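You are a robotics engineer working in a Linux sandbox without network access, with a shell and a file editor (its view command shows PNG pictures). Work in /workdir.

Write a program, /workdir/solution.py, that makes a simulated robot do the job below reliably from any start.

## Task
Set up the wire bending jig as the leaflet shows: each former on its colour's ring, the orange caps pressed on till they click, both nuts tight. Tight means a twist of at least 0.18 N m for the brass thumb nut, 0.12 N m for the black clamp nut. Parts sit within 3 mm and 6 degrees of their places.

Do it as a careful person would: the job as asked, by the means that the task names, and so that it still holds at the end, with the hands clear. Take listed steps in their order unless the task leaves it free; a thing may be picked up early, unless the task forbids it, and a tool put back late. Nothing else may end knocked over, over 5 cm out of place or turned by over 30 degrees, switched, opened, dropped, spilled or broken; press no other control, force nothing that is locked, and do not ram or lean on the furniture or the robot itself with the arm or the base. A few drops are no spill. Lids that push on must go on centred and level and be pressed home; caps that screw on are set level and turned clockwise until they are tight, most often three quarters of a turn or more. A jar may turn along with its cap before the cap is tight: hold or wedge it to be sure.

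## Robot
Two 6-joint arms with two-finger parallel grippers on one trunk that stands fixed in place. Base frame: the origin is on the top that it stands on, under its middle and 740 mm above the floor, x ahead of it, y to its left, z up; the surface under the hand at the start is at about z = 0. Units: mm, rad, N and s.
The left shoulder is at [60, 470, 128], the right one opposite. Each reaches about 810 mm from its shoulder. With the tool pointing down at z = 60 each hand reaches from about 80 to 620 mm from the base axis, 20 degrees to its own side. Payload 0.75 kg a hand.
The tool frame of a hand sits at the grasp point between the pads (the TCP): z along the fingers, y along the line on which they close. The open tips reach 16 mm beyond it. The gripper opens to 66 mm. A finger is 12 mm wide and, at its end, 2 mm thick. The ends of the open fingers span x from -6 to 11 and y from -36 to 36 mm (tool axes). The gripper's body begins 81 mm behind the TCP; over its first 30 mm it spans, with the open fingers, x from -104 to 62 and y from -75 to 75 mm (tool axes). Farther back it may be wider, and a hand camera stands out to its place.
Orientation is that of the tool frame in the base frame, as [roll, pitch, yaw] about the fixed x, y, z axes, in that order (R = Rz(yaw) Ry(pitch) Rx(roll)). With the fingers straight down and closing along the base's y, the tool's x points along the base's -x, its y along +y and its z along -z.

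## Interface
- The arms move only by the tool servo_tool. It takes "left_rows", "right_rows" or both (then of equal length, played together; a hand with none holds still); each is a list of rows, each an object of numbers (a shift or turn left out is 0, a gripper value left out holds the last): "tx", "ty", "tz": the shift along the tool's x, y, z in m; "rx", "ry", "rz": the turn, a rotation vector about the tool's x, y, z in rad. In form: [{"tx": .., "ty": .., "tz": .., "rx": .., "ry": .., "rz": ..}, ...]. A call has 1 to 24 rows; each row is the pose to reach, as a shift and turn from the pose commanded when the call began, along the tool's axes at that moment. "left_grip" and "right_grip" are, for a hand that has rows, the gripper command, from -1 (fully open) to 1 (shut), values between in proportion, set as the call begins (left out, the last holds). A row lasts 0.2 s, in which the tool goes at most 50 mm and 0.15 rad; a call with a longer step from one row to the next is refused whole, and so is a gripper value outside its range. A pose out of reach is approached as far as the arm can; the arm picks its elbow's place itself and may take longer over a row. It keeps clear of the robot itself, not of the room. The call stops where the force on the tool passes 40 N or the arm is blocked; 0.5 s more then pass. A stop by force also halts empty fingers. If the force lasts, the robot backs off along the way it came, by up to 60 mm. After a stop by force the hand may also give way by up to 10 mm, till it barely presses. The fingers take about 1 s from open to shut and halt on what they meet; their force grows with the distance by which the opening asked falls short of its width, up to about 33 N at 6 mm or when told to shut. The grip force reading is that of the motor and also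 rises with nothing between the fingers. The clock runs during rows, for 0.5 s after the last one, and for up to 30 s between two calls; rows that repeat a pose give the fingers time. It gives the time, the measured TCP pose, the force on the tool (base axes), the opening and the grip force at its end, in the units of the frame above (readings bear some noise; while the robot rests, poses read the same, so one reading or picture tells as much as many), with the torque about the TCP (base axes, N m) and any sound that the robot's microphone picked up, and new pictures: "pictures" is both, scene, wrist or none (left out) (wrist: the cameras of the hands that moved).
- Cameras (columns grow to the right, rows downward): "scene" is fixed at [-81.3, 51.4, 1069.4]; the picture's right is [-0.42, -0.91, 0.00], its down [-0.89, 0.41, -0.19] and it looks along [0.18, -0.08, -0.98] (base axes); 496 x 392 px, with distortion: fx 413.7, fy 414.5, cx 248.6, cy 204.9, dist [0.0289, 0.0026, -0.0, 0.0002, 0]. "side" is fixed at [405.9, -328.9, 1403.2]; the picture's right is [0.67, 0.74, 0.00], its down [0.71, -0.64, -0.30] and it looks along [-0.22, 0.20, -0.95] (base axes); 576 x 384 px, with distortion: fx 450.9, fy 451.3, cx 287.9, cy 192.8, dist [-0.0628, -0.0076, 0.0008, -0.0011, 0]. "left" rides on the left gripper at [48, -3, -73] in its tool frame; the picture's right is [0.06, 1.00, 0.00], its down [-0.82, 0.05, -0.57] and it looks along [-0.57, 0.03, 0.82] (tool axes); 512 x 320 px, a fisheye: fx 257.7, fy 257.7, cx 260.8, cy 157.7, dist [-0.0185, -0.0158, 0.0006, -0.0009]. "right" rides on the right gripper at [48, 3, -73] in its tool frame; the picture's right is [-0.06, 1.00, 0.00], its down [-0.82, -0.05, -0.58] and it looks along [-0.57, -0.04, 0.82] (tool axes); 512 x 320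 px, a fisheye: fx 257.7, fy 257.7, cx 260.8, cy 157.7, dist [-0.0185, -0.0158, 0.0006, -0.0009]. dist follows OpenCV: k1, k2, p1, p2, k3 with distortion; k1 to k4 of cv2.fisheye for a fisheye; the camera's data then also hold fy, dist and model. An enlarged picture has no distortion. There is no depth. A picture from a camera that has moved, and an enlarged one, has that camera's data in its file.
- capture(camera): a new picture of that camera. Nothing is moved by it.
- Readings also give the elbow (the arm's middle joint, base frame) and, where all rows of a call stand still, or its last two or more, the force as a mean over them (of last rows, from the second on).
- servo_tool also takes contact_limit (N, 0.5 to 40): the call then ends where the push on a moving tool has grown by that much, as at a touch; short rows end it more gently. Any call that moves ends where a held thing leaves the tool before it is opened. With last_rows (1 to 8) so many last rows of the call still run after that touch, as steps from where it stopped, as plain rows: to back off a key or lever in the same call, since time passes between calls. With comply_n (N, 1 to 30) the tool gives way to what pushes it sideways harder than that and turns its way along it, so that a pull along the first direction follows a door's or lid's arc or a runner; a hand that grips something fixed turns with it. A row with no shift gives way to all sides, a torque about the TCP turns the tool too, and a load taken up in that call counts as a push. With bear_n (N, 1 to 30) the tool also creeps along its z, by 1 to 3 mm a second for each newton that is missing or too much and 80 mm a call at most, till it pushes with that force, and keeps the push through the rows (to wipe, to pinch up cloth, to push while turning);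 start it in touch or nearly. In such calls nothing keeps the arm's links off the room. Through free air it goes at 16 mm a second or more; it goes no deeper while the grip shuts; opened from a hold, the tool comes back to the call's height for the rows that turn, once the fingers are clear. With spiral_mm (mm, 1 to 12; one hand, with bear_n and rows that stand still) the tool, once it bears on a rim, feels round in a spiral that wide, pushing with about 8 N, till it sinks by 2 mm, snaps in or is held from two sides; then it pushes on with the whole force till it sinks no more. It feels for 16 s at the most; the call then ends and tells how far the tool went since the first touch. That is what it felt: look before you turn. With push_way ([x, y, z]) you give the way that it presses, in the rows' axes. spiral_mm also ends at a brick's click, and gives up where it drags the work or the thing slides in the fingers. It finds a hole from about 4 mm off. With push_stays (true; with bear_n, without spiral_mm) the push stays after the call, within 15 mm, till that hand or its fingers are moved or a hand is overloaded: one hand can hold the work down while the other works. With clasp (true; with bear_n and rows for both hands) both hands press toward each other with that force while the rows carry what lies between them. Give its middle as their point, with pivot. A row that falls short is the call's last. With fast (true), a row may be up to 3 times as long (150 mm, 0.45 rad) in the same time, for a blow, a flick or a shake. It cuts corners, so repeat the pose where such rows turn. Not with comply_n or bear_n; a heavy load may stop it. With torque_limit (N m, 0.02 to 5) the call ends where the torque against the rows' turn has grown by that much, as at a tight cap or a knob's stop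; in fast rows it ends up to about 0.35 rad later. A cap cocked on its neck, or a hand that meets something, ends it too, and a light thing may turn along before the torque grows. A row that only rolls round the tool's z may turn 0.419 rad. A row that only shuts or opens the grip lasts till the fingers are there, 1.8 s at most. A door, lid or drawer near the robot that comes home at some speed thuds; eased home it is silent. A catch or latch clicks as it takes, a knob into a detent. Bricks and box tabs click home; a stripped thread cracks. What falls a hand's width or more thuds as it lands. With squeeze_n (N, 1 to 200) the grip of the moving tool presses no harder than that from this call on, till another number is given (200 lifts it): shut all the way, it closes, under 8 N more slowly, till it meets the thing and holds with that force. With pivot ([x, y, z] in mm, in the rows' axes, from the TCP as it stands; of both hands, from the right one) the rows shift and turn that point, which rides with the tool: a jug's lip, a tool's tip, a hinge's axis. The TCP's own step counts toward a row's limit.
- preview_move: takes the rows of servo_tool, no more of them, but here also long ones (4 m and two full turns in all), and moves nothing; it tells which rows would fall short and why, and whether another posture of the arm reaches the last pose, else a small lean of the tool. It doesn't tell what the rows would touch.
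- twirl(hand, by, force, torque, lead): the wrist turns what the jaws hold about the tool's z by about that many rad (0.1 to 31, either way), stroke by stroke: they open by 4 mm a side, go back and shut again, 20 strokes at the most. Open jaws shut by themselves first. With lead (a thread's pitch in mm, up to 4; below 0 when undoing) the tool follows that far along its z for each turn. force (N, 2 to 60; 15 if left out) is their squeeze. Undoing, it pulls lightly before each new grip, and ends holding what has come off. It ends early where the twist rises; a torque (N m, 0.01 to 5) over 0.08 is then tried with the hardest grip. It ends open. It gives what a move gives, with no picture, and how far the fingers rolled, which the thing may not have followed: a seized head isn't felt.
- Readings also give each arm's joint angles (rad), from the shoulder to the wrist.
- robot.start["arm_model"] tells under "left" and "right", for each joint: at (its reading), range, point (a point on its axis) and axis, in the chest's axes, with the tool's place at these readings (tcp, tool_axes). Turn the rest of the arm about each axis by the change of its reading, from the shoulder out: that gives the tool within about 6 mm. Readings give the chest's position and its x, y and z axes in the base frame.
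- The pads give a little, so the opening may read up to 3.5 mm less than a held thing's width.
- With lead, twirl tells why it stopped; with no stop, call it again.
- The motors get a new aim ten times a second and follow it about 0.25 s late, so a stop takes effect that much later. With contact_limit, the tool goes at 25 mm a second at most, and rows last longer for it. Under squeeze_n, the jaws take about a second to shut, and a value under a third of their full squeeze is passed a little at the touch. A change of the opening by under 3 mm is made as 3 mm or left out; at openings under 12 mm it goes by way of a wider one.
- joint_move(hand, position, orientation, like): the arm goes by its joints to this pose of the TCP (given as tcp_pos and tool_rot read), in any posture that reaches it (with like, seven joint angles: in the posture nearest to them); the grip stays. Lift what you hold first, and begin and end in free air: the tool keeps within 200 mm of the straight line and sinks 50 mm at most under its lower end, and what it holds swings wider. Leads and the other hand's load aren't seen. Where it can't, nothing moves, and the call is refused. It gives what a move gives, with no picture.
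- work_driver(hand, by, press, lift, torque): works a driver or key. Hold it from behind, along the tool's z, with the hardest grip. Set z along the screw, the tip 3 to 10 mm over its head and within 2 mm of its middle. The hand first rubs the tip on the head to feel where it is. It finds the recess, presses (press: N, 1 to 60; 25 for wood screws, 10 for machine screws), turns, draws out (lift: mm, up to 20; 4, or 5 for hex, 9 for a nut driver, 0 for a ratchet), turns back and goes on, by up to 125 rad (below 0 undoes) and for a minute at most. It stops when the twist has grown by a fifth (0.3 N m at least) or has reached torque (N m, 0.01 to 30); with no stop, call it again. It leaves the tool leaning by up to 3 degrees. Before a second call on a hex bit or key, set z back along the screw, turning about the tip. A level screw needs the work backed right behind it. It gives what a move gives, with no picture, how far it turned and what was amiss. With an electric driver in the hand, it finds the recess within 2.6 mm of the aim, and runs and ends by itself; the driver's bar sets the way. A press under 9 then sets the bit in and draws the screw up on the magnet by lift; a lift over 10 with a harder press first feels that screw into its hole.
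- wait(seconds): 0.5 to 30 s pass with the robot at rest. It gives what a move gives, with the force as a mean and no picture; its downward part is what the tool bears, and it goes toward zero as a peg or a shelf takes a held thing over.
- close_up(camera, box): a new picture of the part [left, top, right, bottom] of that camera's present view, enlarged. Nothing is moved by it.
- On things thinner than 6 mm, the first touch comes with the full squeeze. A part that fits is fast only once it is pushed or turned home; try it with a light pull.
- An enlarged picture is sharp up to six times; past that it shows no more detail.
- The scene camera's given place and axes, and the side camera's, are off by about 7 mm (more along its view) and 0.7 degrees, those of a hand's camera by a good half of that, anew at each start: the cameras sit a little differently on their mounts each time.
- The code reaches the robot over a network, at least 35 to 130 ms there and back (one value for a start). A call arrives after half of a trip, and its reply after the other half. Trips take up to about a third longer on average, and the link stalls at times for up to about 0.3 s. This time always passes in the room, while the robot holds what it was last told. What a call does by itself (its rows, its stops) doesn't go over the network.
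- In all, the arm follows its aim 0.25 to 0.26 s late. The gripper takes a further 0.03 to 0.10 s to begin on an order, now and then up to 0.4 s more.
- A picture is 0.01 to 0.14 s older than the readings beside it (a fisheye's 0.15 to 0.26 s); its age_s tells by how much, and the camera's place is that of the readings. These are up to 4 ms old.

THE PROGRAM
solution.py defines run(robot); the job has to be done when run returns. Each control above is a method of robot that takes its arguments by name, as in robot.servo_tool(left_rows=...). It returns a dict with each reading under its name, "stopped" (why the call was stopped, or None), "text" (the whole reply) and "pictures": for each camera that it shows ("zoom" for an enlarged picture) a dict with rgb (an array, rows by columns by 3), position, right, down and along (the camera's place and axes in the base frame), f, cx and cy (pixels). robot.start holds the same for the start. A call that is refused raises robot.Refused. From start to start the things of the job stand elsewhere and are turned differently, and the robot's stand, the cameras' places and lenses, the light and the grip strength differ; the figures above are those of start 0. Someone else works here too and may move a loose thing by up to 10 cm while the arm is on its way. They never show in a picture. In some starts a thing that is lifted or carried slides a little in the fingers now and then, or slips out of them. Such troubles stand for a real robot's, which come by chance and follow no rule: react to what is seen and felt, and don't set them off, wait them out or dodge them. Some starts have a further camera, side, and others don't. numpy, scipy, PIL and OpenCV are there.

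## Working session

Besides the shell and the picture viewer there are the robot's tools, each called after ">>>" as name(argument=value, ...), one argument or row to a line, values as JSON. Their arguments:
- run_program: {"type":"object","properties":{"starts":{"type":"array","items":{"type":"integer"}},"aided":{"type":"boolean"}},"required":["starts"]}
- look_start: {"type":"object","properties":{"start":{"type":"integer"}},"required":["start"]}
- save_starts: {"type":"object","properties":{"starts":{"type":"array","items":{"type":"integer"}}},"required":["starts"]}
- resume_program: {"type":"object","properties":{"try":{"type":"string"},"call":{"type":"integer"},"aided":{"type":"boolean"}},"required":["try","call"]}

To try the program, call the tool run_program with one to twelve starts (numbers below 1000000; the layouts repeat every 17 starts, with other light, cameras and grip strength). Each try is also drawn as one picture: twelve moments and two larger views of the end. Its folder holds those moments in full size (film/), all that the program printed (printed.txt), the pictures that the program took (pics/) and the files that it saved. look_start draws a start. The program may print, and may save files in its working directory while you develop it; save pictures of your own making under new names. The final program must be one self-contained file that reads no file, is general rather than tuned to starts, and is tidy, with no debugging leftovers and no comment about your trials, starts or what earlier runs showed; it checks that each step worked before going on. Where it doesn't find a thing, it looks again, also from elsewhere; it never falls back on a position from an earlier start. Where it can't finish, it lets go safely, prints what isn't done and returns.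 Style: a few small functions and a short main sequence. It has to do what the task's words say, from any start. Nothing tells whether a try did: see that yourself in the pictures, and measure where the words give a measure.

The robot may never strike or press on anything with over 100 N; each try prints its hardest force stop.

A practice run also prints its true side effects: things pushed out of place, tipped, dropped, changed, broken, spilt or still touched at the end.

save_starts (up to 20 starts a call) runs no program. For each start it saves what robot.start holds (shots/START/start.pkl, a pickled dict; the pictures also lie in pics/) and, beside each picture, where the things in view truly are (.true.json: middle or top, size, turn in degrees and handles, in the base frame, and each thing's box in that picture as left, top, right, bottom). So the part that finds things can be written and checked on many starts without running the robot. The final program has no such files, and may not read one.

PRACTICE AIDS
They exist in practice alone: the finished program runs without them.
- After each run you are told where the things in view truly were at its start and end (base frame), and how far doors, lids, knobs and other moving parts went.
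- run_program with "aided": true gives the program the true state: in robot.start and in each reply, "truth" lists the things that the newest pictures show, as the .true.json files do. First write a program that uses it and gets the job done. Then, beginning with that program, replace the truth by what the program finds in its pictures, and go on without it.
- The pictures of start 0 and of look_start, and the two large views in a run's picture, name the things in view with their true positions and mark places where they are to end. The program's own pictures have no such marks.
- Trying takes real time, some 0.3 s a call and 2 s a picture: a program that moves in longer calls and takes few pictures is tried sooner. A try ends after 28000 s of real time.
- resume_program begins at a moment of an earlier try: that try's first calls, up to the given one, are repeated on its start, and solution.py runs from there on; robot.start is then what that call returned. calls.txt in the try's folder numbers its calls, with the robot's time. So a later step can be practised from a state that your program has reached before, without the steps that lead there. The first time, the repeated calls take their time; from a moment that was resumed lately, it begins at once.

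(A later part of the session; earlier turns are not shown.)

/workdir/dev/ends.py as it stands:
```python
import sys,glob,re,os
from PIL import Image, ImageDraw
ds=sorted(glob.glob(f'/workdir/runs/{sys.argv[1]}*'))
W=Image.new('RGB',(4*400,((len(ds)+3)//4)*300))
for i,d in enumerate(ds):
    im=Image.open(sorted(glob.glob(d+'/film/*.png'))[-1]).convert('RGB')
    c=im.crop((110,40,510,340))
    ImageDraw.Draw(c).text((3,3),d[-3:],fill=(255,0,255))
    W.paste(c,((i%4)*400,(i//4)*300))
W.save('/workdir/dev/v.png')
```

>>> run_program(
  starts=[142,143,144,145,146,147,148,149,150,151,152,153],
)

```text
start 142: the program ran to its end; ended at 1564 s after 768 calls; force stops 0; side effects: none; picture: runs/033_start142/film.png
truly, at the start (base frame, mm): wire jig plate middle [330.0, -5.0, 35.0], turned -90.0 degrees; gold wire spool middle [443.0, 365.0, 25.0], turned 114.0 degrees; brown brake disc middle [472.0, 226.0, 11.0], turned -109.0 degrees; steel roller middle [287.0, 417.0, 12.0], turned 47.0 degrees; steel roller middle [468.0, 279.0, 13.0], turned -177.0 degrees; steel roller middle [362.0, 245.0, 17.0], turned -90.0 degrees; red former middle [408.0, -253.0, 20.0], turned -94.0 degrees; yellow former middle [299.0, -417.0, 17.0], turned 166.0 degrees; green former middle [399.0, -405.0, 20.0], turned -119.0 degrees; blue former middle [453.0, -428.0, 10.0], turned 135.0 degrees; purple former middle [474.0, -257.0, 10.0], turned -1.0 degrees; slotted wire guide middle [297.0, -273.0, 26.0], turned -4.0 degrees; brass thumb nut middle [420.0, 237.0, 18.0], turned -90.0 degrees; orange axle cap middle [384.0, 421.0, 8.0], turned 24.0 degrees; orange axle cap middle [339.0, 422.0, 8.0], turned 88.0 degrees; orange axle cap middle [310.0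, 245.0, 18.0], turned -90.0 degrees
truly, at the end (base frame, mm): wire jig plate middle [330.0, -5.0, 35.0], turned -90.0 degrees; gold wire spool middle [358.0, 126.0, 31.0], turned -32.0 degrees; brown brake disc middle [358.0, 126.0, 51.0], turned 122.0 degrees; steel roller middle [354.0, 3.0, 23.0], turned 155.0 degrees; steel roller middle [354.0, 53.0, 23.0], turned 123.0 degrees; steel roller middle [314.0, 30.0, 23.0], turned 109.0 degrees; red former middle [366.0, -66.0, 26.0], turned 142.0 degrees; yellow former middle [292.0, -87.0, 26.0], turned 104.0 degrees; green former middle [376.0, -131.0, 26.0], turned 161.0 degrees; blue former middle [328.0, -150.0, 26.0], turned -93.0 degrees; purple former middle [284.0, -33.0, 26.0], turned 16.0 degrees; slotted wire guide middle [290.0, 93.0, 32.0], turned -90.0 degrees; brass thumb nut middle [358.0, 125.0, 63.0], turned 117.0 degrees; orange axle cap middle [354.0, 53.0, 38.0], turned 136.0 degrees; orange axle cap middle [314.0, 29.0, 38.0], turned -158.0 degrees; orange axle cap middle [354.0, 3.0, 38.0], turned 103.0 degrees
The black clamp nut is tight at 0.22 N m.
The brass thumb nut is tight at 0.29 N m.
The jig is set up.

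start 143: the program ran to its end; ended at 1685 s after 818 calls; force stops 0; side effects: none; picture: runs/033_start143/film.png
truly, at the start (base frame, mm): wire jig plate middle [230.0, -105.0, 35.0], turned -90.0 degrees; gold wire spool middle [318.0, 263.0, 25.0], turned -90.0 degrees; brown brake disc middle [378.0, 191.0, 5.0], turned 8.0 degrees; steel roller middle [252.0, 303.0, 17.0], turned -141.0 degrees; steel roller middle [375.0, 283.0, 7.0], turned 117.0 degrees; steel roller middle [262.0, 145.0, 17.0], turned -90.0 degrees; red former middle [366.0, -328.0, 18.0], turned 159.0 degrees; yellow former middle [377.0, -420.0, 15.0], turned 129.0 degrees; green former middle [371.0, -480.0, 16.0], turned 75.0 degrees; blue former middle [258.0, -350.0, 20.0], turned -90.0 degrees; purple former middle [317.0, -490.0, 20.0], turned -1.0 degrees; slotted wire guide middle [210.0, -380.0, 26.0], turned 0.0 degrees; brass thumb nut middle [367.0, 131.0, 14.0], turned -25.0 degrees; orange axle cap middle [209.0, 294.0, 18.0], turned -44.0 degrees; orange axle cap middle [166.0, 320.0, 8.0], turned 31.0 degrees; orange axle cap middle [210.0, 145.0, 18.0], turned -90.0 degrees
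truly, at the end (base frame, mm): wire jig plate middle [230.0, -105.0, 35.0], turned -90.0 degrees; gold wire spool middle [258.0, 26.0, 31.0], turned 25.0 degrees; brown brake disc middle [258.0, 24.0, 51.0], turned 31.0 degrees; steel roller middle [214.0, -71.0, 23.0], turned -15.0 degrees; steel roller middle [254.0, -47.0, 23.0], turned 149.0 degrees; steel roller middle [254.0, -97.0, 23.0], turned 0.0 degrees; red former middle [266.0, -167.0, 26.0], turned -22.0 degrees; yellow former middle [192.0, -187.0, 26.0], turned 134.0 degrees; green former middle [276.0, -231.0, 26.0], turned 13.0 degrees; blue former middle [228.0, -251.0, 26.0], turned -96.0 degrees; purple former middle [184.0, -133.0, 26.0], turned 57.0 degrees; slotted wire guide middle [190.0, -7.0, 32.0], turned -90.0 degrees; brass thumb nut middle [258.0, 25.0, 63.0], turned -68.0 degrees; orange axle cap middle [214.0, -71.0, 38.0], turned 84.0 degrees; orange axle cap middle [254.0, -97.0, 38.0], turned 172.0 degrees; orange axle cap middle [254.0, -47.0, 38.0], turned 71.0 degrees
Trying the black clamp nut again: it is no longer where it was.
The black clamp nut is tight at 0.23 N m.
The brass thumb nut is tight at 0.25 N m.
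The jig is set up.

start 144: the program ran to its end; ended at 1869 s after 949 calls; force stops 0; side effects: none; picture: runs/033_start144/film.png
truly, at the start (base frame, mm): wire jig plate middle [230.0, -5.0, 35.0], turned -90.0 degrees; gold wire spool middle [318.0, 363.0, 25.0], turned -90.0 degrees; brown brake disc middle [320.0, 297.0, 15.0], turned -90.0 degrees; steel roller middle [198.0, 421.0, 7.0], turned 161.0 degrees; steel roller middle [262.0, 385.0, 17.0], turned 6.0 degrees; steel roller middle [366.0, 199.0, 13.0], turned -19.0 degrees; red former middle [365.0, -194.0, 17.0], turned 64.0 degrees; yellow former middle [214.0, -427.0, 10.0], turned -5.0 degrees; green former middle [378.0, -397.0, 15.0], turned -50.0 degrees; blue former middle [316.0, -294.0, 20.0], turned -126.0 degrees; purple former middle [302.0, -391.0, 20.0], turned 53.0 degrees; slotted wire guide middle [397.0, -315.0, 7.0], turned -45.0 degrees; brass thumb nut middle [320.0, 237.0, 18.0], turned -90.0 degrees; orange axle cap middle [210.0, 365.0, 18.0], turned -90.0 degrees; orange axle cap middle [259.0, 426.0, 8.0], turned 47.0 degrees; orange axle cap middle [210.0, 245.0, 18.0], turned -90.0 degrees
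truly, at the end (base frame, mm): wire jig plate middle [230.0, -5.0, 35.0], turned -90.0 degrees; gold wire spool middle [258.0, 125.0, 31.0], turned -131.0 degrees; brown brake disc middle [258.0, 124.0, 51.0], turned -125.0 degrees; steel roller middle [253.0, 3.0, 23.0], turned -81.0 degrees; steel roller middle [214.0, 29.0, 23.0], turned 6.0 degrees; steel roller middle [254.0, 53.0, 23.0], turned -158.0 degrees; red former middle [266.0, -67.0, 26.0], turned -107.0 degrees; yellow former middle [192.0, -87.0, 26.0], turned -94.0 degrees; green former middle [276.0, -131.0, 26.0], turned 17.0 degrees; blue former middle [228.0, -151.0, 26.0], turned -106.0 degrees; purple former middle [184.0, -33.0, 26.0], turned 35.0 degrees; slotted wire guide middle [190.0, 93.0, 32.0], turned -90.0 degrees; brass thumb nut middle [258.0, 125.0, 63.0], turned -147.0 degrees; orange axle cap middle [254.0, 53.0, 38.0], turned 122.0 degrees; orange axle cap middle [214.0, 29.0, 38.0], turned -158.0 degrees; orange axle cap middle [254.0, 3.0, 38.0], turned 102.0 degrees
The black clamp nut is tight at 0.32 N m.
The brass thumb nut is tight at 0.29 N m.
The jig is set up.

start 145: the program ran to its end; ended at 1722 s after 849 calls; force stops 0; side effects: none; picture: runs/033_start145/film.png
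truly, at the start (base frame, mm): wire jig plate middle [230.0, -105.0, 35.0], turned -90.0 degrees; gold wire spool middle [318.0, 263.0, 25.0], turned -90.0 degrees; brown brake disc middle [377.0, 97.0, 5.0], turned -159.0 degrees; steel roller middle [262.0, 265.0, 17.0], turned -90.0 degrees; steel roller middle [337.0, 320.0, 7.0], turned 14.0 degrees; steel roller middle [328.0, 161.0, 17.0], turned -2.0 degrees; red former middle [317.0, -351.0, 20.0], turned -86.0 degrees; yellow former middle [326.0, -475.0, 20.0], turned -69.0 degrees; green former middle [308.0, -532.0, 10.0], turned -158.0 degrees; blue former middle [254.0, -353.0, 20.0], turned -86.0 degrees; purple former middle [385.0, -345.0, 9.0], turned 90.0 degrees; slotted wire guide middle [185.0, -559.0, 7.0], turned -21.0 degrees; brass thumb nut middle [229.0, 317.0, 10.0], turned 172.0 degrees; orange axle cap middle [137.0, 305.0, 9.0], turned 81.0 degrees; orange axle cap middle [379.0, 144.0, 8.0], turned -1.0 degrees; orange axle cap middle [381.0, 182.0, 8.0], turned 126.0 degrees
truly, at the end (base frame, mm): wire jig plate middle [230.0, -105.0, 35.0], turned -90.0 degrees; gold wire spool middle [258.0, 26.0, 31.0], turned -14.0 degrees; brown brake disc middle [258.0, 24.0, 51.0], turned 34.0 degrees; steel roller middle [214.0, -72.0, 23.0], turned -9.0 degrees; steel roller middle [254.0, -96.0, 23.0], turned -144.0 degrees; steel roller middle [254.0, -46.0, 23.0], turned -122.0 degrees; red former middle [266.0, -167.0, 26.0], turned -53.0 degrees; yellow former middle [192.0, -187.0, 26.0], turned -7.0 degrees; green former middle [276.0, -231.0, 26.0], turned -114.0 degrees; blue former middle [228.0, -251.0, 26.0], turned -105.0 degrees; purple former middle [184.0, -133.0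, 26.0], turned -45.0 degrees; slotted wire guide middle [190.0, -7.0, 32.0], turned 89.0 degrees; brass thumb nut middle [258.0, 25.0, 63.0], turned -109.0 degrees; orange axle cap middle [254.0, -47.0, 38.0], turned -33.0 degrees; orange axle cap middle [214.0, -71.0, 38.0], turned -137.0 degrees; orange axle cap middle [254.0, -97.0, 38.0], turned -144.0 degrees
The black clamp nut is tight at 0.23 N m.
The brass thumb nut is tight at 0.27 N m.
The jig is set up.

start 146: the program ran to its end; ended at 1513 s after 756 calls; force stops 0; side effects: none; picture: runs/033_start146/film.png
truly, at the start (base frame, mm): wire jig plate middle [330.0, -105.0, 35.0], turned -90.0 degrees; gold wire spool middle [307.0, 330.0, 21.0], turned -120.0 degrees; brown brake disc middle [465.0, 299.0, 12.0], turned 81.0 degrees; steel roller middle [469.0, 163.0, 7.0], turned 125.0 degrees; steel roller middle [356.0, 212.0, 17.0], turned -92.0 degrees; steel roller middle [469.0, 235.0, 7.0], turned -122.0 degrees; red former middle [424.0, -346.0, 20.0], turned -93.0 degrees; yellow former middle [429.0, -483.0, 20.0], turned 114.0 degrees; green former middle [481.0, -372.0, 10.0], turned -122.0 degrees; blue former middle [328.0, -515.0, 15.0], turned -123.0 degrees; purple former middle [471.0, -431.0, 10.0], turned 60.0 degrees; slotted wire guide middle [283.0, -532.0, 16.0], turned 141.0 degrees; brass thumb nut middle [432.0, 111.0, 18.0], turned -141.0 degrees; orange axle cap middle [416.0, 320.0, 8.0], turned -22.0 degrees; orange axle cap middle [414.0, 268.0, 18.0], turned 56.0 degrees; orange axle cap middle [302.0, 154.0, 18.0], turned -92.0 degrees
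truly, at the end (base frame, mm): wire jig plate middle [330.0, -105.0, 35.0], turned -90.0 degrees; gold wire spool middle [359.0, 25.0, 31.0], turned 121.0 degrees; brown brake disc middle [358.0, 26.0, 51.0], turned -116.0 degrees; steel roller middle [354.0, -47.0, 23.0], turned 73.0 degrees; steel roller middle [354.0, -97.0, 23.0], turned -23.0 degrees; steel roller middle [314.0, -71.0, 23.0], turned 180.0 degrees; red former middle [366.0, -167.0, 26.0], turned -19.0 degrees; yellow former middle [293.0, -187.0, 26.0], turned 162.0 degrees; green former middle [377.0, -231.0, 26.0], turned -61.0 degrees; blue former middle [328.0, -251.0, 26.0], turned -119.0 degrees; purple former middle [284.0, -133.0, 26.0], turned 122.0 degrees; slotted wire guide middle [290.0, -7.0, 32.0], turned -90.0 degrees; brass thumb nut middle [358.0, 25.0, 63.0], turned 178.0 degrees; orange axle cap middle [354.0, -47.0, 38.0], turned 9.0 degrees; orange axle cap middle [314.0, -71.0, 38.0], turned 124.0 degrees; orange axle cap middle [354.0, -97.0, 38.0], turned -9.0 degrees
The black clamp nut is tight at 0.21 N m.
The brass thumb nut is tight at 0.27 N m.
The jig is set up.

start 147: the program ran to its end; ended at 868 s after 376 calls; force stops 0; side effects: none; picture: runs/033_start147/film.png
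truly, at the start (base frame, mm): wire jig plate middle [230.0, -5.0, 35.0], turned -90.0 degrees; gold wire spool middle [265.0, 396.0, 25.0], turned -13.0 degrees; brown brake disc middle [320.0, 297.0, 15.0], turned -90.0 degrees; steel roller middle [378.0, 390.0, 7.0], turned -81.0 degrees; steel roller middle [371.0, 251.0, 12.0], turned 62.0 degrees; steel roller middle [349.0, 192.0, 7.0], turned -146.0 degrees; red former middle [320.0, -253.0, 20.0], turned -90.0 degrees; yellow former middle [270.0, -436.0, 10.0], turned -70.0 degrees; green former middle [378.0, -396.0, 10.0], turned -122.0 degrees; blue former middle [373.0, -291.0, 10.0], turned 28.0 degrees; purple former middle [345.0, -197.0, 10.0], turned 32.0 degrees; slotted wire guide middle [181.0, -447.0, 7.0], turned 0.0 degrees; brass thumb nut middle [371.0, 302.0, 10.0], turned -14.0 degrees; orange axle cap middle [210.0, 365.0, 18.0], turned -90.0 degrees; orange axle cap middle [164.0, 402.0, 9.0], turned -101.0 degrees; orange axle cap middle [210.0, 245.0, 18.0], turned -90.0 degrees
truly, at the end (base frame, mm): wire jig plate middle [230.0, -5.0, 35.0], turned -90.0 degrees; gold wire spool middle [265.0, 396.0, 25.0], turned -13.0 degrees; brown brake disc middle [320.0, 297.0, 15.0], turned -90.0 degrees; steel roller middle [378.0, 390.0, 7.0], turned -81.0 degrees; steel roller middle [371.0, 251.0, 12.0], turned 62.0 degrees; steel roller middle [349.0, 192.0, 7.0], turned -146.0 degrees; red former middle [320.0, -253.0, 20.0], turned -90.0 degrees; yellow former middle [270.0, -436.0, 10.0], turned -70.0 degrees; green former middle [378.0, -396.0, 10.0], turned -122.0 degrees; blue former middle [373.0, -291.0, 10.0], turned 28.0 degrees; purple former middle [345.0, -197.0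, 10.0], turned 32.0 degrees; slotted wire guide middle [88.0, -434.0, 7.0], turned 89.0 degrees; brass thumb nut middle [371.0, 302.0, 10.0], turned -14.0 degrees; orange axle cap middle [210.0, 365.0, 18.0], turned -90.0 degrees; orange axle cap middle [164.0, 402.0, 9.0], turned -101.0 degrees; orange axle cap middle [210.0, 245.0, 18.0], turned -90.0 degrees
The black clamp nut is tight at 0.21 N m.
Trying the slotted wire guide again: it is no longer where it was.
No slotted wire guide was found.
Stopped: the slotted wire guide could not be fitted. Not fitted: slotted wire guide, steel roller, steel roller, steel roller, orange axle cap, orange axle cap, orange axle cap, purple former, blue former, green former, yellow former, red former, gold wire spool, brown brake disc, brass thumb nut

start 148: the program ran to its end; ended at 1628 s after 792 calls; force stops 0; side effects: none; picture: runs/033_start148/film.png
truly, at the start (base frame, mm): wire jig plate middle [330.0, -5.0, 35.0], turned -90.0 degrees; gold wire spool middle [470.0, 397.0, 23.0], turned -36.0 degrees; brown brake disc middle [420.0, 297.0, 15.0], turned -90.0 degrees; steel roller middle [397.0, 398.0, 17.0], turned -143.0 degrees; steel roller middle [421.0, 220.0, 17.0], turned 9.0 degrees; steel roller middle [362.0, 245.0, 17.0], turned -90.0 degrees; red former middle [259.0, -430.0, 10.0], turned 137.0 degrees; yellow former middle [361.0, -434.0, 10.0], turned 108.0 degrees; green former middle [412.0, -271.0, 20.0], turned 0.0 degrees; blue former middle [358.0, -250.0, 20.0], turned -90.0 degrees; purple former middle [470.0, -261.0, 10.0], turned -37.0 degrees; slotted wire guide middle [310.0, -280.0, 26.0], turned 0.0 degrees; brass thumb nut middle [471.0, 195.0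, 8.0], turned -152.0 degrees; orange axle cap middle [311.0, 429.0, 8.0], turned 148.0 degrees; orange axle cap middle [478.0, 320.0, 8.0], turned 52.0 degrees; orange axle cap middle [260.0, 423.0, 8.0], turned -180.0 degrees
truly, at the end (base frame, mm): wire jig plate middle [330.0, -5.0, 35.0], turned -90.0 degrees; gold wire spool middle [358.0, 126.0, 31.0], turned 177.0 degrees; brown brake disc middle [359.0, 125.0, 51.0], turned 22.0 degrees; steel roller middle [314.0, 29.0, 23.0], turned -38.0 degrees; steel roller middle [354.0, 3.0, 23.0], turned 169.0 degrees; steel roller middle [354.0, 53.0, 23.0], turned -128.0 degrees; red former middle [366.0, -67.0, 26.0], turned 51.0 degrees; yellow former middle [292.0, -87.0, 26.0], turned 11.0 degrees; green former middle [376.0, -131.0, 26.0], turned -108.0 degrees; blue former middle [328.0, -151.0, 26.0], turned -54.0 degrees; purple former middle [284.0, -32.0, 26.0], turned 67.0 degrees; slotted wire guide middle [290.0, 93.0, 32.0], turned -90.0 degrees; brass thumb nut middle [358.0, 125.0, 63.0], turned 41.0 degrees; orange axle cap middle [354.0, 53.0, 38.0], turned 111.0 degrees; orange axle cap middle [354.0, 3.0, 38.0], turned 108.0 degrees; orange axle cap middle [314.0, 29.0, 38.0], turned -96.0 degrees
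The black clamp nut is tight at 0.24 N m.
The brass thumb nut is tight at 0.26 N m.
The jig is set up.

start 149: the program ran to its end; ended at 1625 s after 795 calls; force stops 0; side effects: none; picture: runs/033_start149/film.png
truly, at the start (base frame, mm): wire jig plate middle [280.0, -105.0, 35.0], turned -90.0 degrees; gold wire spool middle [426.0, 310.0, 21.0], turned 158.0 degrees; brown brake disc middle [418.0, 195.0, 12.0], turned 163.0 degrees; steel roller middle [333.0, 289.0, 17.0], turned -24.0 degrees; steel roller middle [390.0, 248.0, 17.0], turned -166.0 degrees; steel roller middle [312.0, 145.0, 17.0], turned -90.0 degrees; red former middle [430.0, -298.0, 10.0], turned 138.0 degrees; yellow former middle [366.0, -460.0, 20.0], turned -178.0 degrees; green former middle [421.0, -486.0, 16.0], turned -75.0 degrees; blue former middle [423.0, -426.0, 15.0], turned -100.0 degrees; purple former middle [359.0, -410.0, 20.0], turned 179.0 degrees; slotted wire guide middle [306.0, -533.0, 16.0], turned 122.0 degrees; brass thumb nut middle [269.0, 327.0, 8.0], turned 89.0 degrees; orange axle cap middle [212.0, 300.0, 8.0], turned -108.0 degrees; orange axle cap middle [375.0, 123.0, 18.0], turned -84.0 degrees; orange axle cap middle [435.0, 116.0, 8.0], turned -63.0 degrees
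truly, at the end (base frame, mm): wire jig plate middle [280.0, -105.0, 35.0], turned -90.0 degrees; gold wire spool middle [308.0, 25.0, 31.0], turned 142.0 degrees; brown brake disc middle [308.0, 25.0, 51.0], turned 169.0 degrees; steel roller middle [304.0, -47.0, 23.0], turned 47.0 degrees; steel roller middle [304.0, -97.0, 23.0], turned 71.0 degrees; steel roller middle [264.0, -71.0, 23.0], turned -10.0 degrees; red former middle [316.0, -166.0, 26.0], turned 162.0 degrees; yellow former middle [242.0, -187.0, 26.0], turned -137.0 degrees; green former middle [326.0, -230.0, 26.0], turned -52.0 degrees; blue former middle [278.0, -251.0, 26.0], turned -55.0 degrees; purple former middle [234.0, -132.0, 26.0], turned -121.0 degrees; slotted wire guide middle [240.0, -6.0, 32.0], turned 90.0 degrees; brass thumb nut middle [308.0, 25.0, 63.0], turned -165.0 degrees; orange axle cap middle [264.0, -71.0, 38.0], turned -26.0 degrees; orange axle cap middle [304.0, -47.0, 38.0], turned -24.0 degrees; orange axle cap middle [304.0, -97.0, 38.0], turned 93.0 degrees
The black clamp nut is tight at 0.25 N m.
The brass thumb nut is tight at 0.26 N m.
The jig is set up.

start 150: the program ran to its end; ended at 1700 s after 823 calls; force stops 0; side effects: none; picture: runs/033_start150/film.png
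truly, at the start (base frame, mm): wire jig plate middle [230.0, -5.0, 35.0], turned -90.0 degrees; gold wire spool middle [326.0, 398.0, 25.0], turned 61.0 degrees; brown brake disc middle [350.0, 290.0, 15.0], turned 153.0 degrees; steel roller middle [264.0, 375.0, 17.0], turned 99.0 degrees; steel roller middle [371.0, 211.0, 12.0], turned -49.0 degrees; steel roller middle [262.0, 245.0, 17.0], turned -90.0 degrees; red former middle [346.0, -228.0, 20.0], turned 32.0 degrees; yellow former middle [349.0, -317.0, 20.0], turned -81.0 degrees; green former middle [371.0, -417.0, 16.0], turned 80.0 degrees; blue former middle [320.0, -370.0, 20.0], turned -108.0 degrees; purple former middle [260.0, -310.0, 20.0], turned -90.0 degrees; slotted wire guide middle [210.0, -280.0, 26.0], turned 0.0 degrees; brass thumb nut middle [320.0, 237.0, 18.0], turned -90.0 degrees; orange axle cap middle [210.0, 365.0, 18.0], turned -90.0 degrees; orange axle cap middle [203.0, 425.0, 8.0], turned 51.0 degrees; orange axle cap middle [210.0, 245.0, 18.0], turned -90.0 degrees
truly, at the end (base frame, mm): wire jig plate middle [230.0, -5.0, 35.0], turned -90.0 degrees; gold wire spool middle [258.0, 124.0, 31.0], turned -4.0 degrees; brown brake disc middle [258.0, 125.0, 51.0], turned 106.0 degrees; steel roller middle [254.0, 53.0, 23.0], turned 134.0 degrees; steel roller middle [214.0, 29.0, 23.0], turned -24.0 degrees; steel roller middle [254.0, 3.0, 23.0], turned -73.0 degrees; red former middle [266.0, -67.0, 26.0], turned -10.0 degrees; yellow former middle [191.0, -88.0, 26.0], turned -44.0 degrees; green former middle [276.0, -132.0, 26.0], turned 128.0 degrees; blue former middle [228.0, -151.0, 26.0], turned -85.0 degrees; purple former middle [184.0, -33.0, 26.0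], turned -85.0 degrees; slotted wire guide middle [189.0, 92.0, 32.0], turned -90.0 degrees; brass thumb nut middle [258.0, 125.0, 63.0], turned -118.0 degrees; orange axle cap middle [214.0, 29.0, 38.0], turned -5.0 degrees; orange axle cap middle [254.0, 53.0, 38.0], turned 147.0 degrees; orange axle cap middle [254.0, 3.0, 38.0], turned 15.0 degrees
The black clamp nut is tight at 0.21 N m.
Trying the steel roller again: the left arm was stopped in row 5 (left hand): the held thing left the tool; the commanded pose is now the measured one.
The brass thumb nut is tight at 0.29 N m.
The jig is set up.

start 151: the program ran to its end; ended at 1686 s after 806 calls; force stops 0; side effects: none; picture: runs/033_start151/film.png
truly, at the start (base frame, mm): wire jig plate middle [330.0, -5.0, 35.0], turned -90.0 degrees; gold wire spool middle [448.0, 415.0, 23.0], turned 147.0 degrees; brown brake disc middle [432.0, 267.0, 15.0], turned 80.0 degrees; steel roller middle [350.0, 364.0, 17.0], turned -86.0 degrees; steel roller middle [263.0, 408.0, 12.0], turned -135.0 degrees; steel roller middle [359.0, 245.0, 17.0], turned -86.0 degrees; red former middle [469.0, -328.0, 17.0], turned 100.0 degrees; yellow former middle [415.0, -436.0, 10.0], turned 154.0 degrees; green former middle [479.0, -417.0, 10.0], turned 162.0 degrees; blue former middle [273.0, -432.0, 10.0], turned 94.0 degrees; purple former middle [404.0, -317.0, 20.0], turned -49.0 degrees; slotted wire guide middle [450.0, -271.0, 26.0], turned -136.0 degrees; brass thumb nut middle [469.0, 213.0, 12.0], turned -19.0 degrees; orange axle cap middle [298.0, 360.0, 18.0], turned -86.0 degrees; orange axle cap middle [307.0, 397.0, 18.0], turned 10.0 degrees; orange axle cap middle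 [346.0, 403.0, 18.0], turned -80.0 degrees
truly, at the end (base frame, mm): wire jig plate middle [330.0, -5.0, 35.0], turned -90.0 degrees; gold wire spool middle [357.0, 125.0, 31.0], turned -9.0 degrees; brown brake disc middle [358.0, 126.0, 51.0], turned -86.0 degrees; steel roller middle [354.0, 3.0, 23.0], turned 61.0 degrees; steel roller middle [313.0, 29.0, 23.0], turned -11.0 degrees; steel roller middle [354.0, 53.0, 23.0], turned -169.0 degrees; red former middle [366.0, -67.0, 26.0], turned 178.0 degrees; yellow former middle [292.0, -87.0, 26.0], turned -123.0 degrees; green former middle [376.0, -131.0, 26.0], turned 152.0 degrees; blue former middle [328.0, -151.0, 26.0], turned 65.0 degrees; purple former middle [284.0, -33.0, 26.0], turned 114.0 degrees; slotted wire guide middle [290.0, 93.0, 32.0], turned -90.0 degrees; brass thumb nut middle [358.0, 125.0, 63.0], turned 36.0 degrees; orange axle cap middle [354.0, 53.0, 38.0], turned 121.0 degrees; orange axle cap middle [354.0, 3.0, 38.0], turned 172.0 degrees; orange axle cap middle [314.0, 29.0, 38.0], turned 101.0 degrees
The black clamp nut is tight at 0.28 N m.
Trying the steel roller again: it is no longer where it was.
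The brass thumb nut is tight at 0.29 N m.
The jig is set up.

start 152: the program ran to its end; ended at 1708 s after 858 calls; force stops 0; side effects: none; picture: runs/033_start152/film.png
truly, at the start (base frame, mm): wire jig plate middle [330.0, -5.0, 35.0], turned -90.0 degrees; gold wire spool middle [417.0, 411.0, 23.0], turned 100.0 degrees; brown brake disc middle [415.0, 293.0, 15.0], turned -87.0 degrees; steel roller middle [468.0, 231.0, 13.0], turned -87.0 degrees; steel roller middle [357.0, 298.0, 17.0], turned -87.0 degrees; steel roller middle [452.0, 184.0, 7.0], turned 53.0 degrees; red former middle [453.0, -203.0, 17.0], turned 101.0 degrees; yellow former middle [326.0, -427.0, 16.0], turned -140.0 degrees; green former middle [392.0, -423.0, 17.0], turned -91.0 degrees; blue former middle [478.0, -411.0, 10.0], turned -15.0 degrees; purple former middle [268.0, -420.0, 10.0], turned 173.0 degrees; slotted wire guide middle [310.0, -280.0, 26.0], turned 0.0 degrees; brass thumb nut middle [274.0, 376.0, 18.0], turned -23.0 degrees; orange axle cap middle [311.0, 429.0, 8.0], turned -158.0 degrees; orange axle cap middle [481.0, 281.0, 8.0], turned 83.0 degrees; orange axle cap middle [479.0, 342.0, 8.0], turned -95.0 degrees
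truly, at the end (base frame, mm): wire jig plate middle [330.0, -5.0, 35.0], turned -90.0 degrees; gold wire spool middle [358.0, 126.0, 31.0], turned 18.0 degrees; brown brake disc middle [358.0, 126.0, 51.0], turned -129.0 degrees; steel roller middle [354.0, 53.0, 23.0], turned 5.0 degrees; steel roller middle [354.0, 3.0, 23.0], turned 40.0 degrees; steel roller middle [314.0, 28.0, 23.0], turned -12.0 degrees; red former middle [366.0, -67.0, 26.0], turned 118.0 degrees; yellow former middle [292.0, -87.0, 26.0], turned -69.0 degrees; green former middle [376.0, -131.0, 26.0], turned -174.0 degrees; blue former middle [328.0, -151.0, 26.0], turned 56.0 degrees; purple former middle [284.0, -33.0, 26.0], turned 129.0 degrees; slotted wire guide middle [290.0, 93.0, 32.0], turned -90.0 degrees; brass thumb nut middle [358.0, 125.0, 63.0], turned -85.0 degrees; orange axle cap middle [354.0, 53.0, 38.0], turned 61.0 degrees; orange axle cap middle [354.0, 3.0, 38.0], turned 11.0 degrees; orange axle cap middle [314.0, 29.0, 38.0], turned 22.0 degrees
The black clamp nut is tight at 0.31 N m.
Trying the steel roller again: the left arm was stopped in row 18 (left hand): the held thing left the tool; the commanded pose is now the measured one.
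Trying the red former again: the right arm was stopped in row 6 (right hand): the held thing left the tool; the commanded pose is now the measured one.
The brass thumb nut is tight at 0.31 N m.
The jig is set up.

start 153: the program ran to its end; ended at 1451 s after 719 calls; force stops 0; side effects: none; picture: runs/033_start153/film.png
truly, at the start (base frame, mm): wire jig plate middle [230.0, -5.0, 35.0], turned -90.0 degrees; gold wire spool middle [370.0, 379.0, 22.0], turned -62.0 degrees; brown brake disc middle [296.0, 397.0, 15.0], turned -146.0 degrees; steel roller middle [234.0, 417.0, 12.0], turned 124.0 degrees; steel roller middle [167.0, 393.0, 7.0], turned 76.0 degrees; steel roller middle [262.0, 245.0, 17.0], turned -90.0 degrees; red former middle [347.0, -226.0, 20.0], turned 59.0 degrees; yellow former middle [381.0, -357.0, 10.0], turned 42.0 degrees; green former middle [341.0, -288.0, 20.0], turned -15.0 degrees; blue former middle [217.0, -427.0, 15.0], turned -29.0 degrees; purple former middle [320.0, -338.0, 20.0], turned -136.0 degrees; slotted wire guide middle [209.0, -282.0, 26.0], turned 2.0 degrees; brass thumb nut middle [376.0, 249.0, 8.0], turned 53.0 degrees; orange axle cap middle [376.0, 191.0, 8.0], turned 57.0 degrees; orange axle cap middle [316.0, 207.0, 18.0], turned -76.0 degrees; orange axle cap middle [210.0, 245.0, 18.0], turned -90.0 degrees
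truly, at the end (base frame, mm): wire jig plate middle [230.0, -5.0, 35.0], turned -90.0 degrees; gold wire spool middle [258.0, 124.0, 31.0], turned -60.0 degrees; brown brake disc middle [259.0, 125.0, 51.0], turned -148.0 degrees; steel roller middle [214.0, 28.0, 23.0], turned -151.0 degrees; steel roller middle [254.0, 2.0, 23.0], turned 125.0 degrees; steel roller middle [254.0, 53.0, 23.0], turned -41.0 degrees; red former middle [266.0, -67.0, 26.0], turned -2.0 degrees; yellow former middle [192.0, -87.0, 26.0], turned 107.0 degrees; green former middle [276.0, -131.0, 26.0], turned 1.0 degrees; blue former middle [227.0, -151.0, 26.0], turned -37.0 degrees; purple former middle [184.0, -33.0, 26.0], turned -173.0 degrees; slotted wire guide middle [190.0, 93.0, 32.0], turned -90.0 degrees; brass thumb nut middle [258.0, 125.0, 63.0], turned -169.0 degrees; orange axle cap middle [254.0, 53.0, 38.0], turned 127.0 degrees; orange axle cap middle [254.0, 3.0, 38.0], turned 153.0 degrees; orange axle cap middle [214.0, 29.0, 38.0], turned -21.0 degrees
The black clamp nut is tight at 0.22 N m.
The brass thumb nut is tight at 0.28 N m.
The jig is set up.
```

```bash
cd /workdir && python dev/ends.py 033 && cp dev/v.png dev/v2.png && grep -n "preview" runs/033_start147/calls.txt; awk 'NR>=160 && NR<=290' runs/033_start147/calls.txt | awk '{printf "%s:%d:%s ", $1,$2,substr($4,1,2)}' | fold -w 220; echo; ls runs/033_start147/pics | grep png | sort -n | tr '\n' ' ' | sed 's/.png//g' | fold -w 220; ls runs/033_start147/film
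```

```text
90:90 140.0 s preview_move
213:213 515.7 s preview_move
160:354:se 161:358:se 162:362:se 163:364:se 164:371:se 165:372:se 166:380:se 167:381:se 168:389:se 169:390:se 170:391:se 171:395:se 172:399:se 173:403:se 174:405:se 175:407:se 176:408:se 177:410:se 178:411:se 179:413:se 
180:414:se 181:422:se 182:423:se 183:431:se 184:432:se 185:440:se 186:441:se 187:442:se 188:446:se 189:450:se 190:454:se 191:456:se 192:458:se 193:459:se 194:461:se 195:463:se 196:464:se 197:466:se 198:473:se 199:474:se 
200:476:se 201:478:se 202:479:se 203:481:se 204:482:se 205:484:se 206:486:se 207:486:cl 208:490:se 209:490:cl 210:495:se 211:495:cl 212:515:se 213:515:pr 214:518:se 215:518:cl 216:520:se 217:522:se 218:526:se 219:527:cl 
220:531:se 221:532:cl 222:541:se 223:545:se 224:545:ca 225:548:se 226:548:ca 227:551:se 228:551:ca 229:554:se 230:554:ca 231:559:se 232:559:ca 233:562:se 234:562:ca 235:564:se 236:564:ca 237:566:se 238:567:ca 239:569:se 
240:569:ca 241:572:se 242:572:ca 243:574:se 244:575:ca 245:577:se 246:577:ca 247:579:se 248:579:ca 249:586:se 250:586:cl 251:591:se 252:591:cl 253:599:se 254:599:cl 255:604:se 256:604:cl 257:612:se 258:612:ca 259:614:se 
260:614:ca 261:617:se 262:617:ca 263:619:se 264:619:ca 265:621:se 266:622:ca 267:626:se 268:626:ca 269:631:se 270:635:se 271:635:ca 272:638:se 273:638:ca 274:640:se 275:640:ca 276:646:se 277:651:se 278:651:cl 279:655:se 
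280:655:cl 281:664:se 282:665:ca 283:668:se 284:668:ca 285:672:se 286:672:ca 287:674:se 288:674:ca 289:681:se 290:681:cl 
000_left 000_right 000_scene 000_side 004_left 006_zoom 008_zoom 011_left 013_left 016_left 018_left 021_left 023_left 026_left 028_left 032_right 035_zoom 037_zoom 039_right 042_right 044_right 047_right 049_right 052_r
ight 054_right 056_right 059_right 061_right 063_right 066_right 068_right 070_right 073_right 076_right 078_right 082_left 085_left 087_left 089_left 092_left 094_left 096_left 099_left 101_left 105_zoom 108_zoom 112_zo
om 116_zoom 119_zoom 120_right 247_zoom 250_zoom 252_zoom 257_zoom 261_zoom 263_zoom 266_right 269_right 271_right 273_right 275_right 277_right 279_right 281_right 283_right 285_right 287_right 290_right 292_right 294_z
oom 296_zoom 298_zoom 300_zoom 303_right 305_right 307_right 309_right 311_right 313_right 316_left 318_left 320_left 324_zoom 326_zoom 328_right 330_right 332_right 334_right 337_zoom 340_zoom 342_right 344_right 346_ri
ght 348_right 350_zoom 353_zoom 356_left 358_left 360_left 362_left 364_left 366_left 368_left 370_left 372_left 376_zoom 379_zoom 381_zoom 383_zoom 386_right 388_right 391_right 393_right 395_right 397_right 399_right 4
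01_right 403_right 405_right 407_right 409_right 411_right 413_right 415_right 417_right 419_zoom 422_zoom 424_zoom 426_zoom 00_0s.png
01_40s.png
02_67s.png
03_108s.png
04_137s.png
05_199s.png
06_264s.png
07_372s.png
08_465s.png
09_646s.png
10_762s.png
11_868s.png
```

View /workdir/runs/033_start147/film.png

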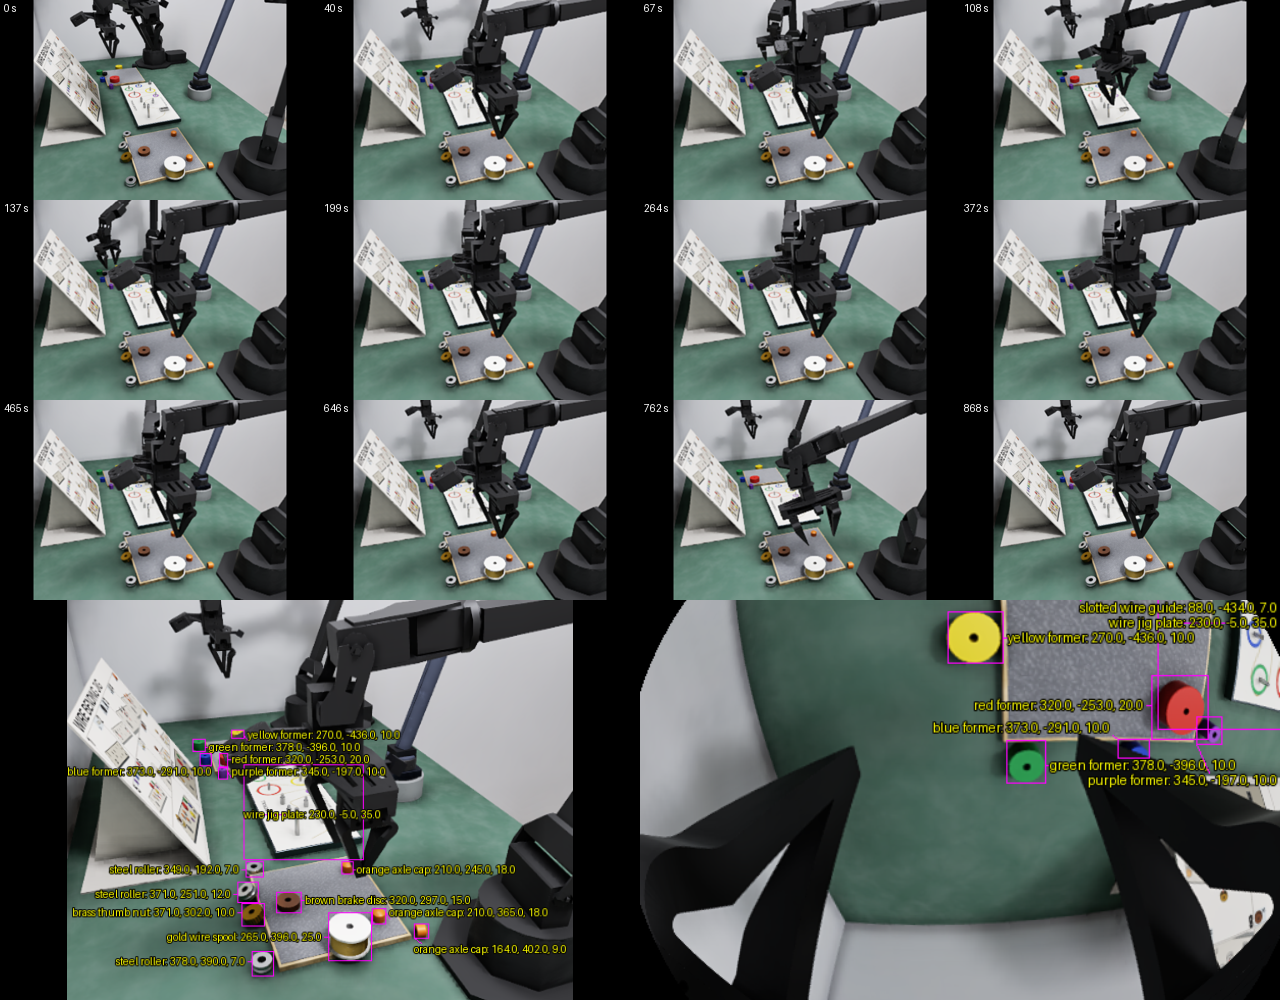

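View /workdir/dev/v2.png

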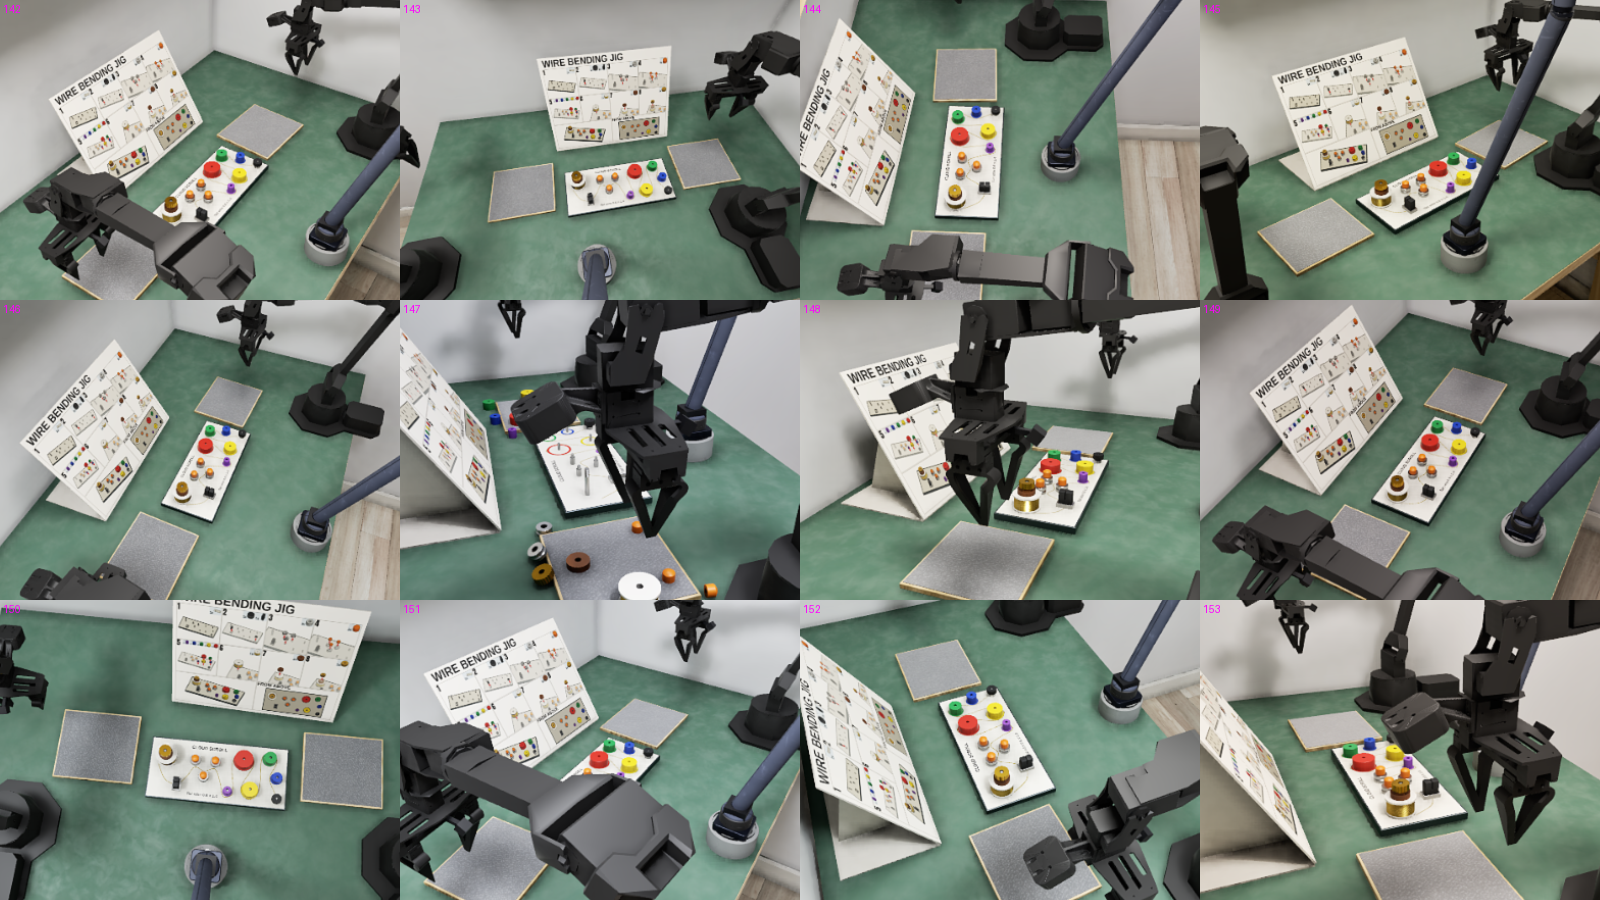

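```bash
cd /workdir && cmp solution.py dev/solution_033.py && python - <<'E'
from PIL import Image, ImageDraw
names=['250_zoom','252_zoom','257_zoom','261_zoom','263_zoom','266_right','269_right','271_right']
W=Image.new('RGB',(1500,620))
for i,n in enumerate(names):
    im=Image.open(f'/workdir/runs/033_start147/pics/{n}.png').convert('RGB').point(lambda v:int(255*(v/255)**0.65))
    im=im.resize((300,300)) if i<5 else im.resize((500,312))
    ImageDraw.Draw(im).text((3,3),n,fill=(255,0,255))
    W.paste(im,(300*i,0) if i<5 else (500*(i-5),305))
W.save('/workdir/dev/v.png')
E
```

```text
(no output)
```

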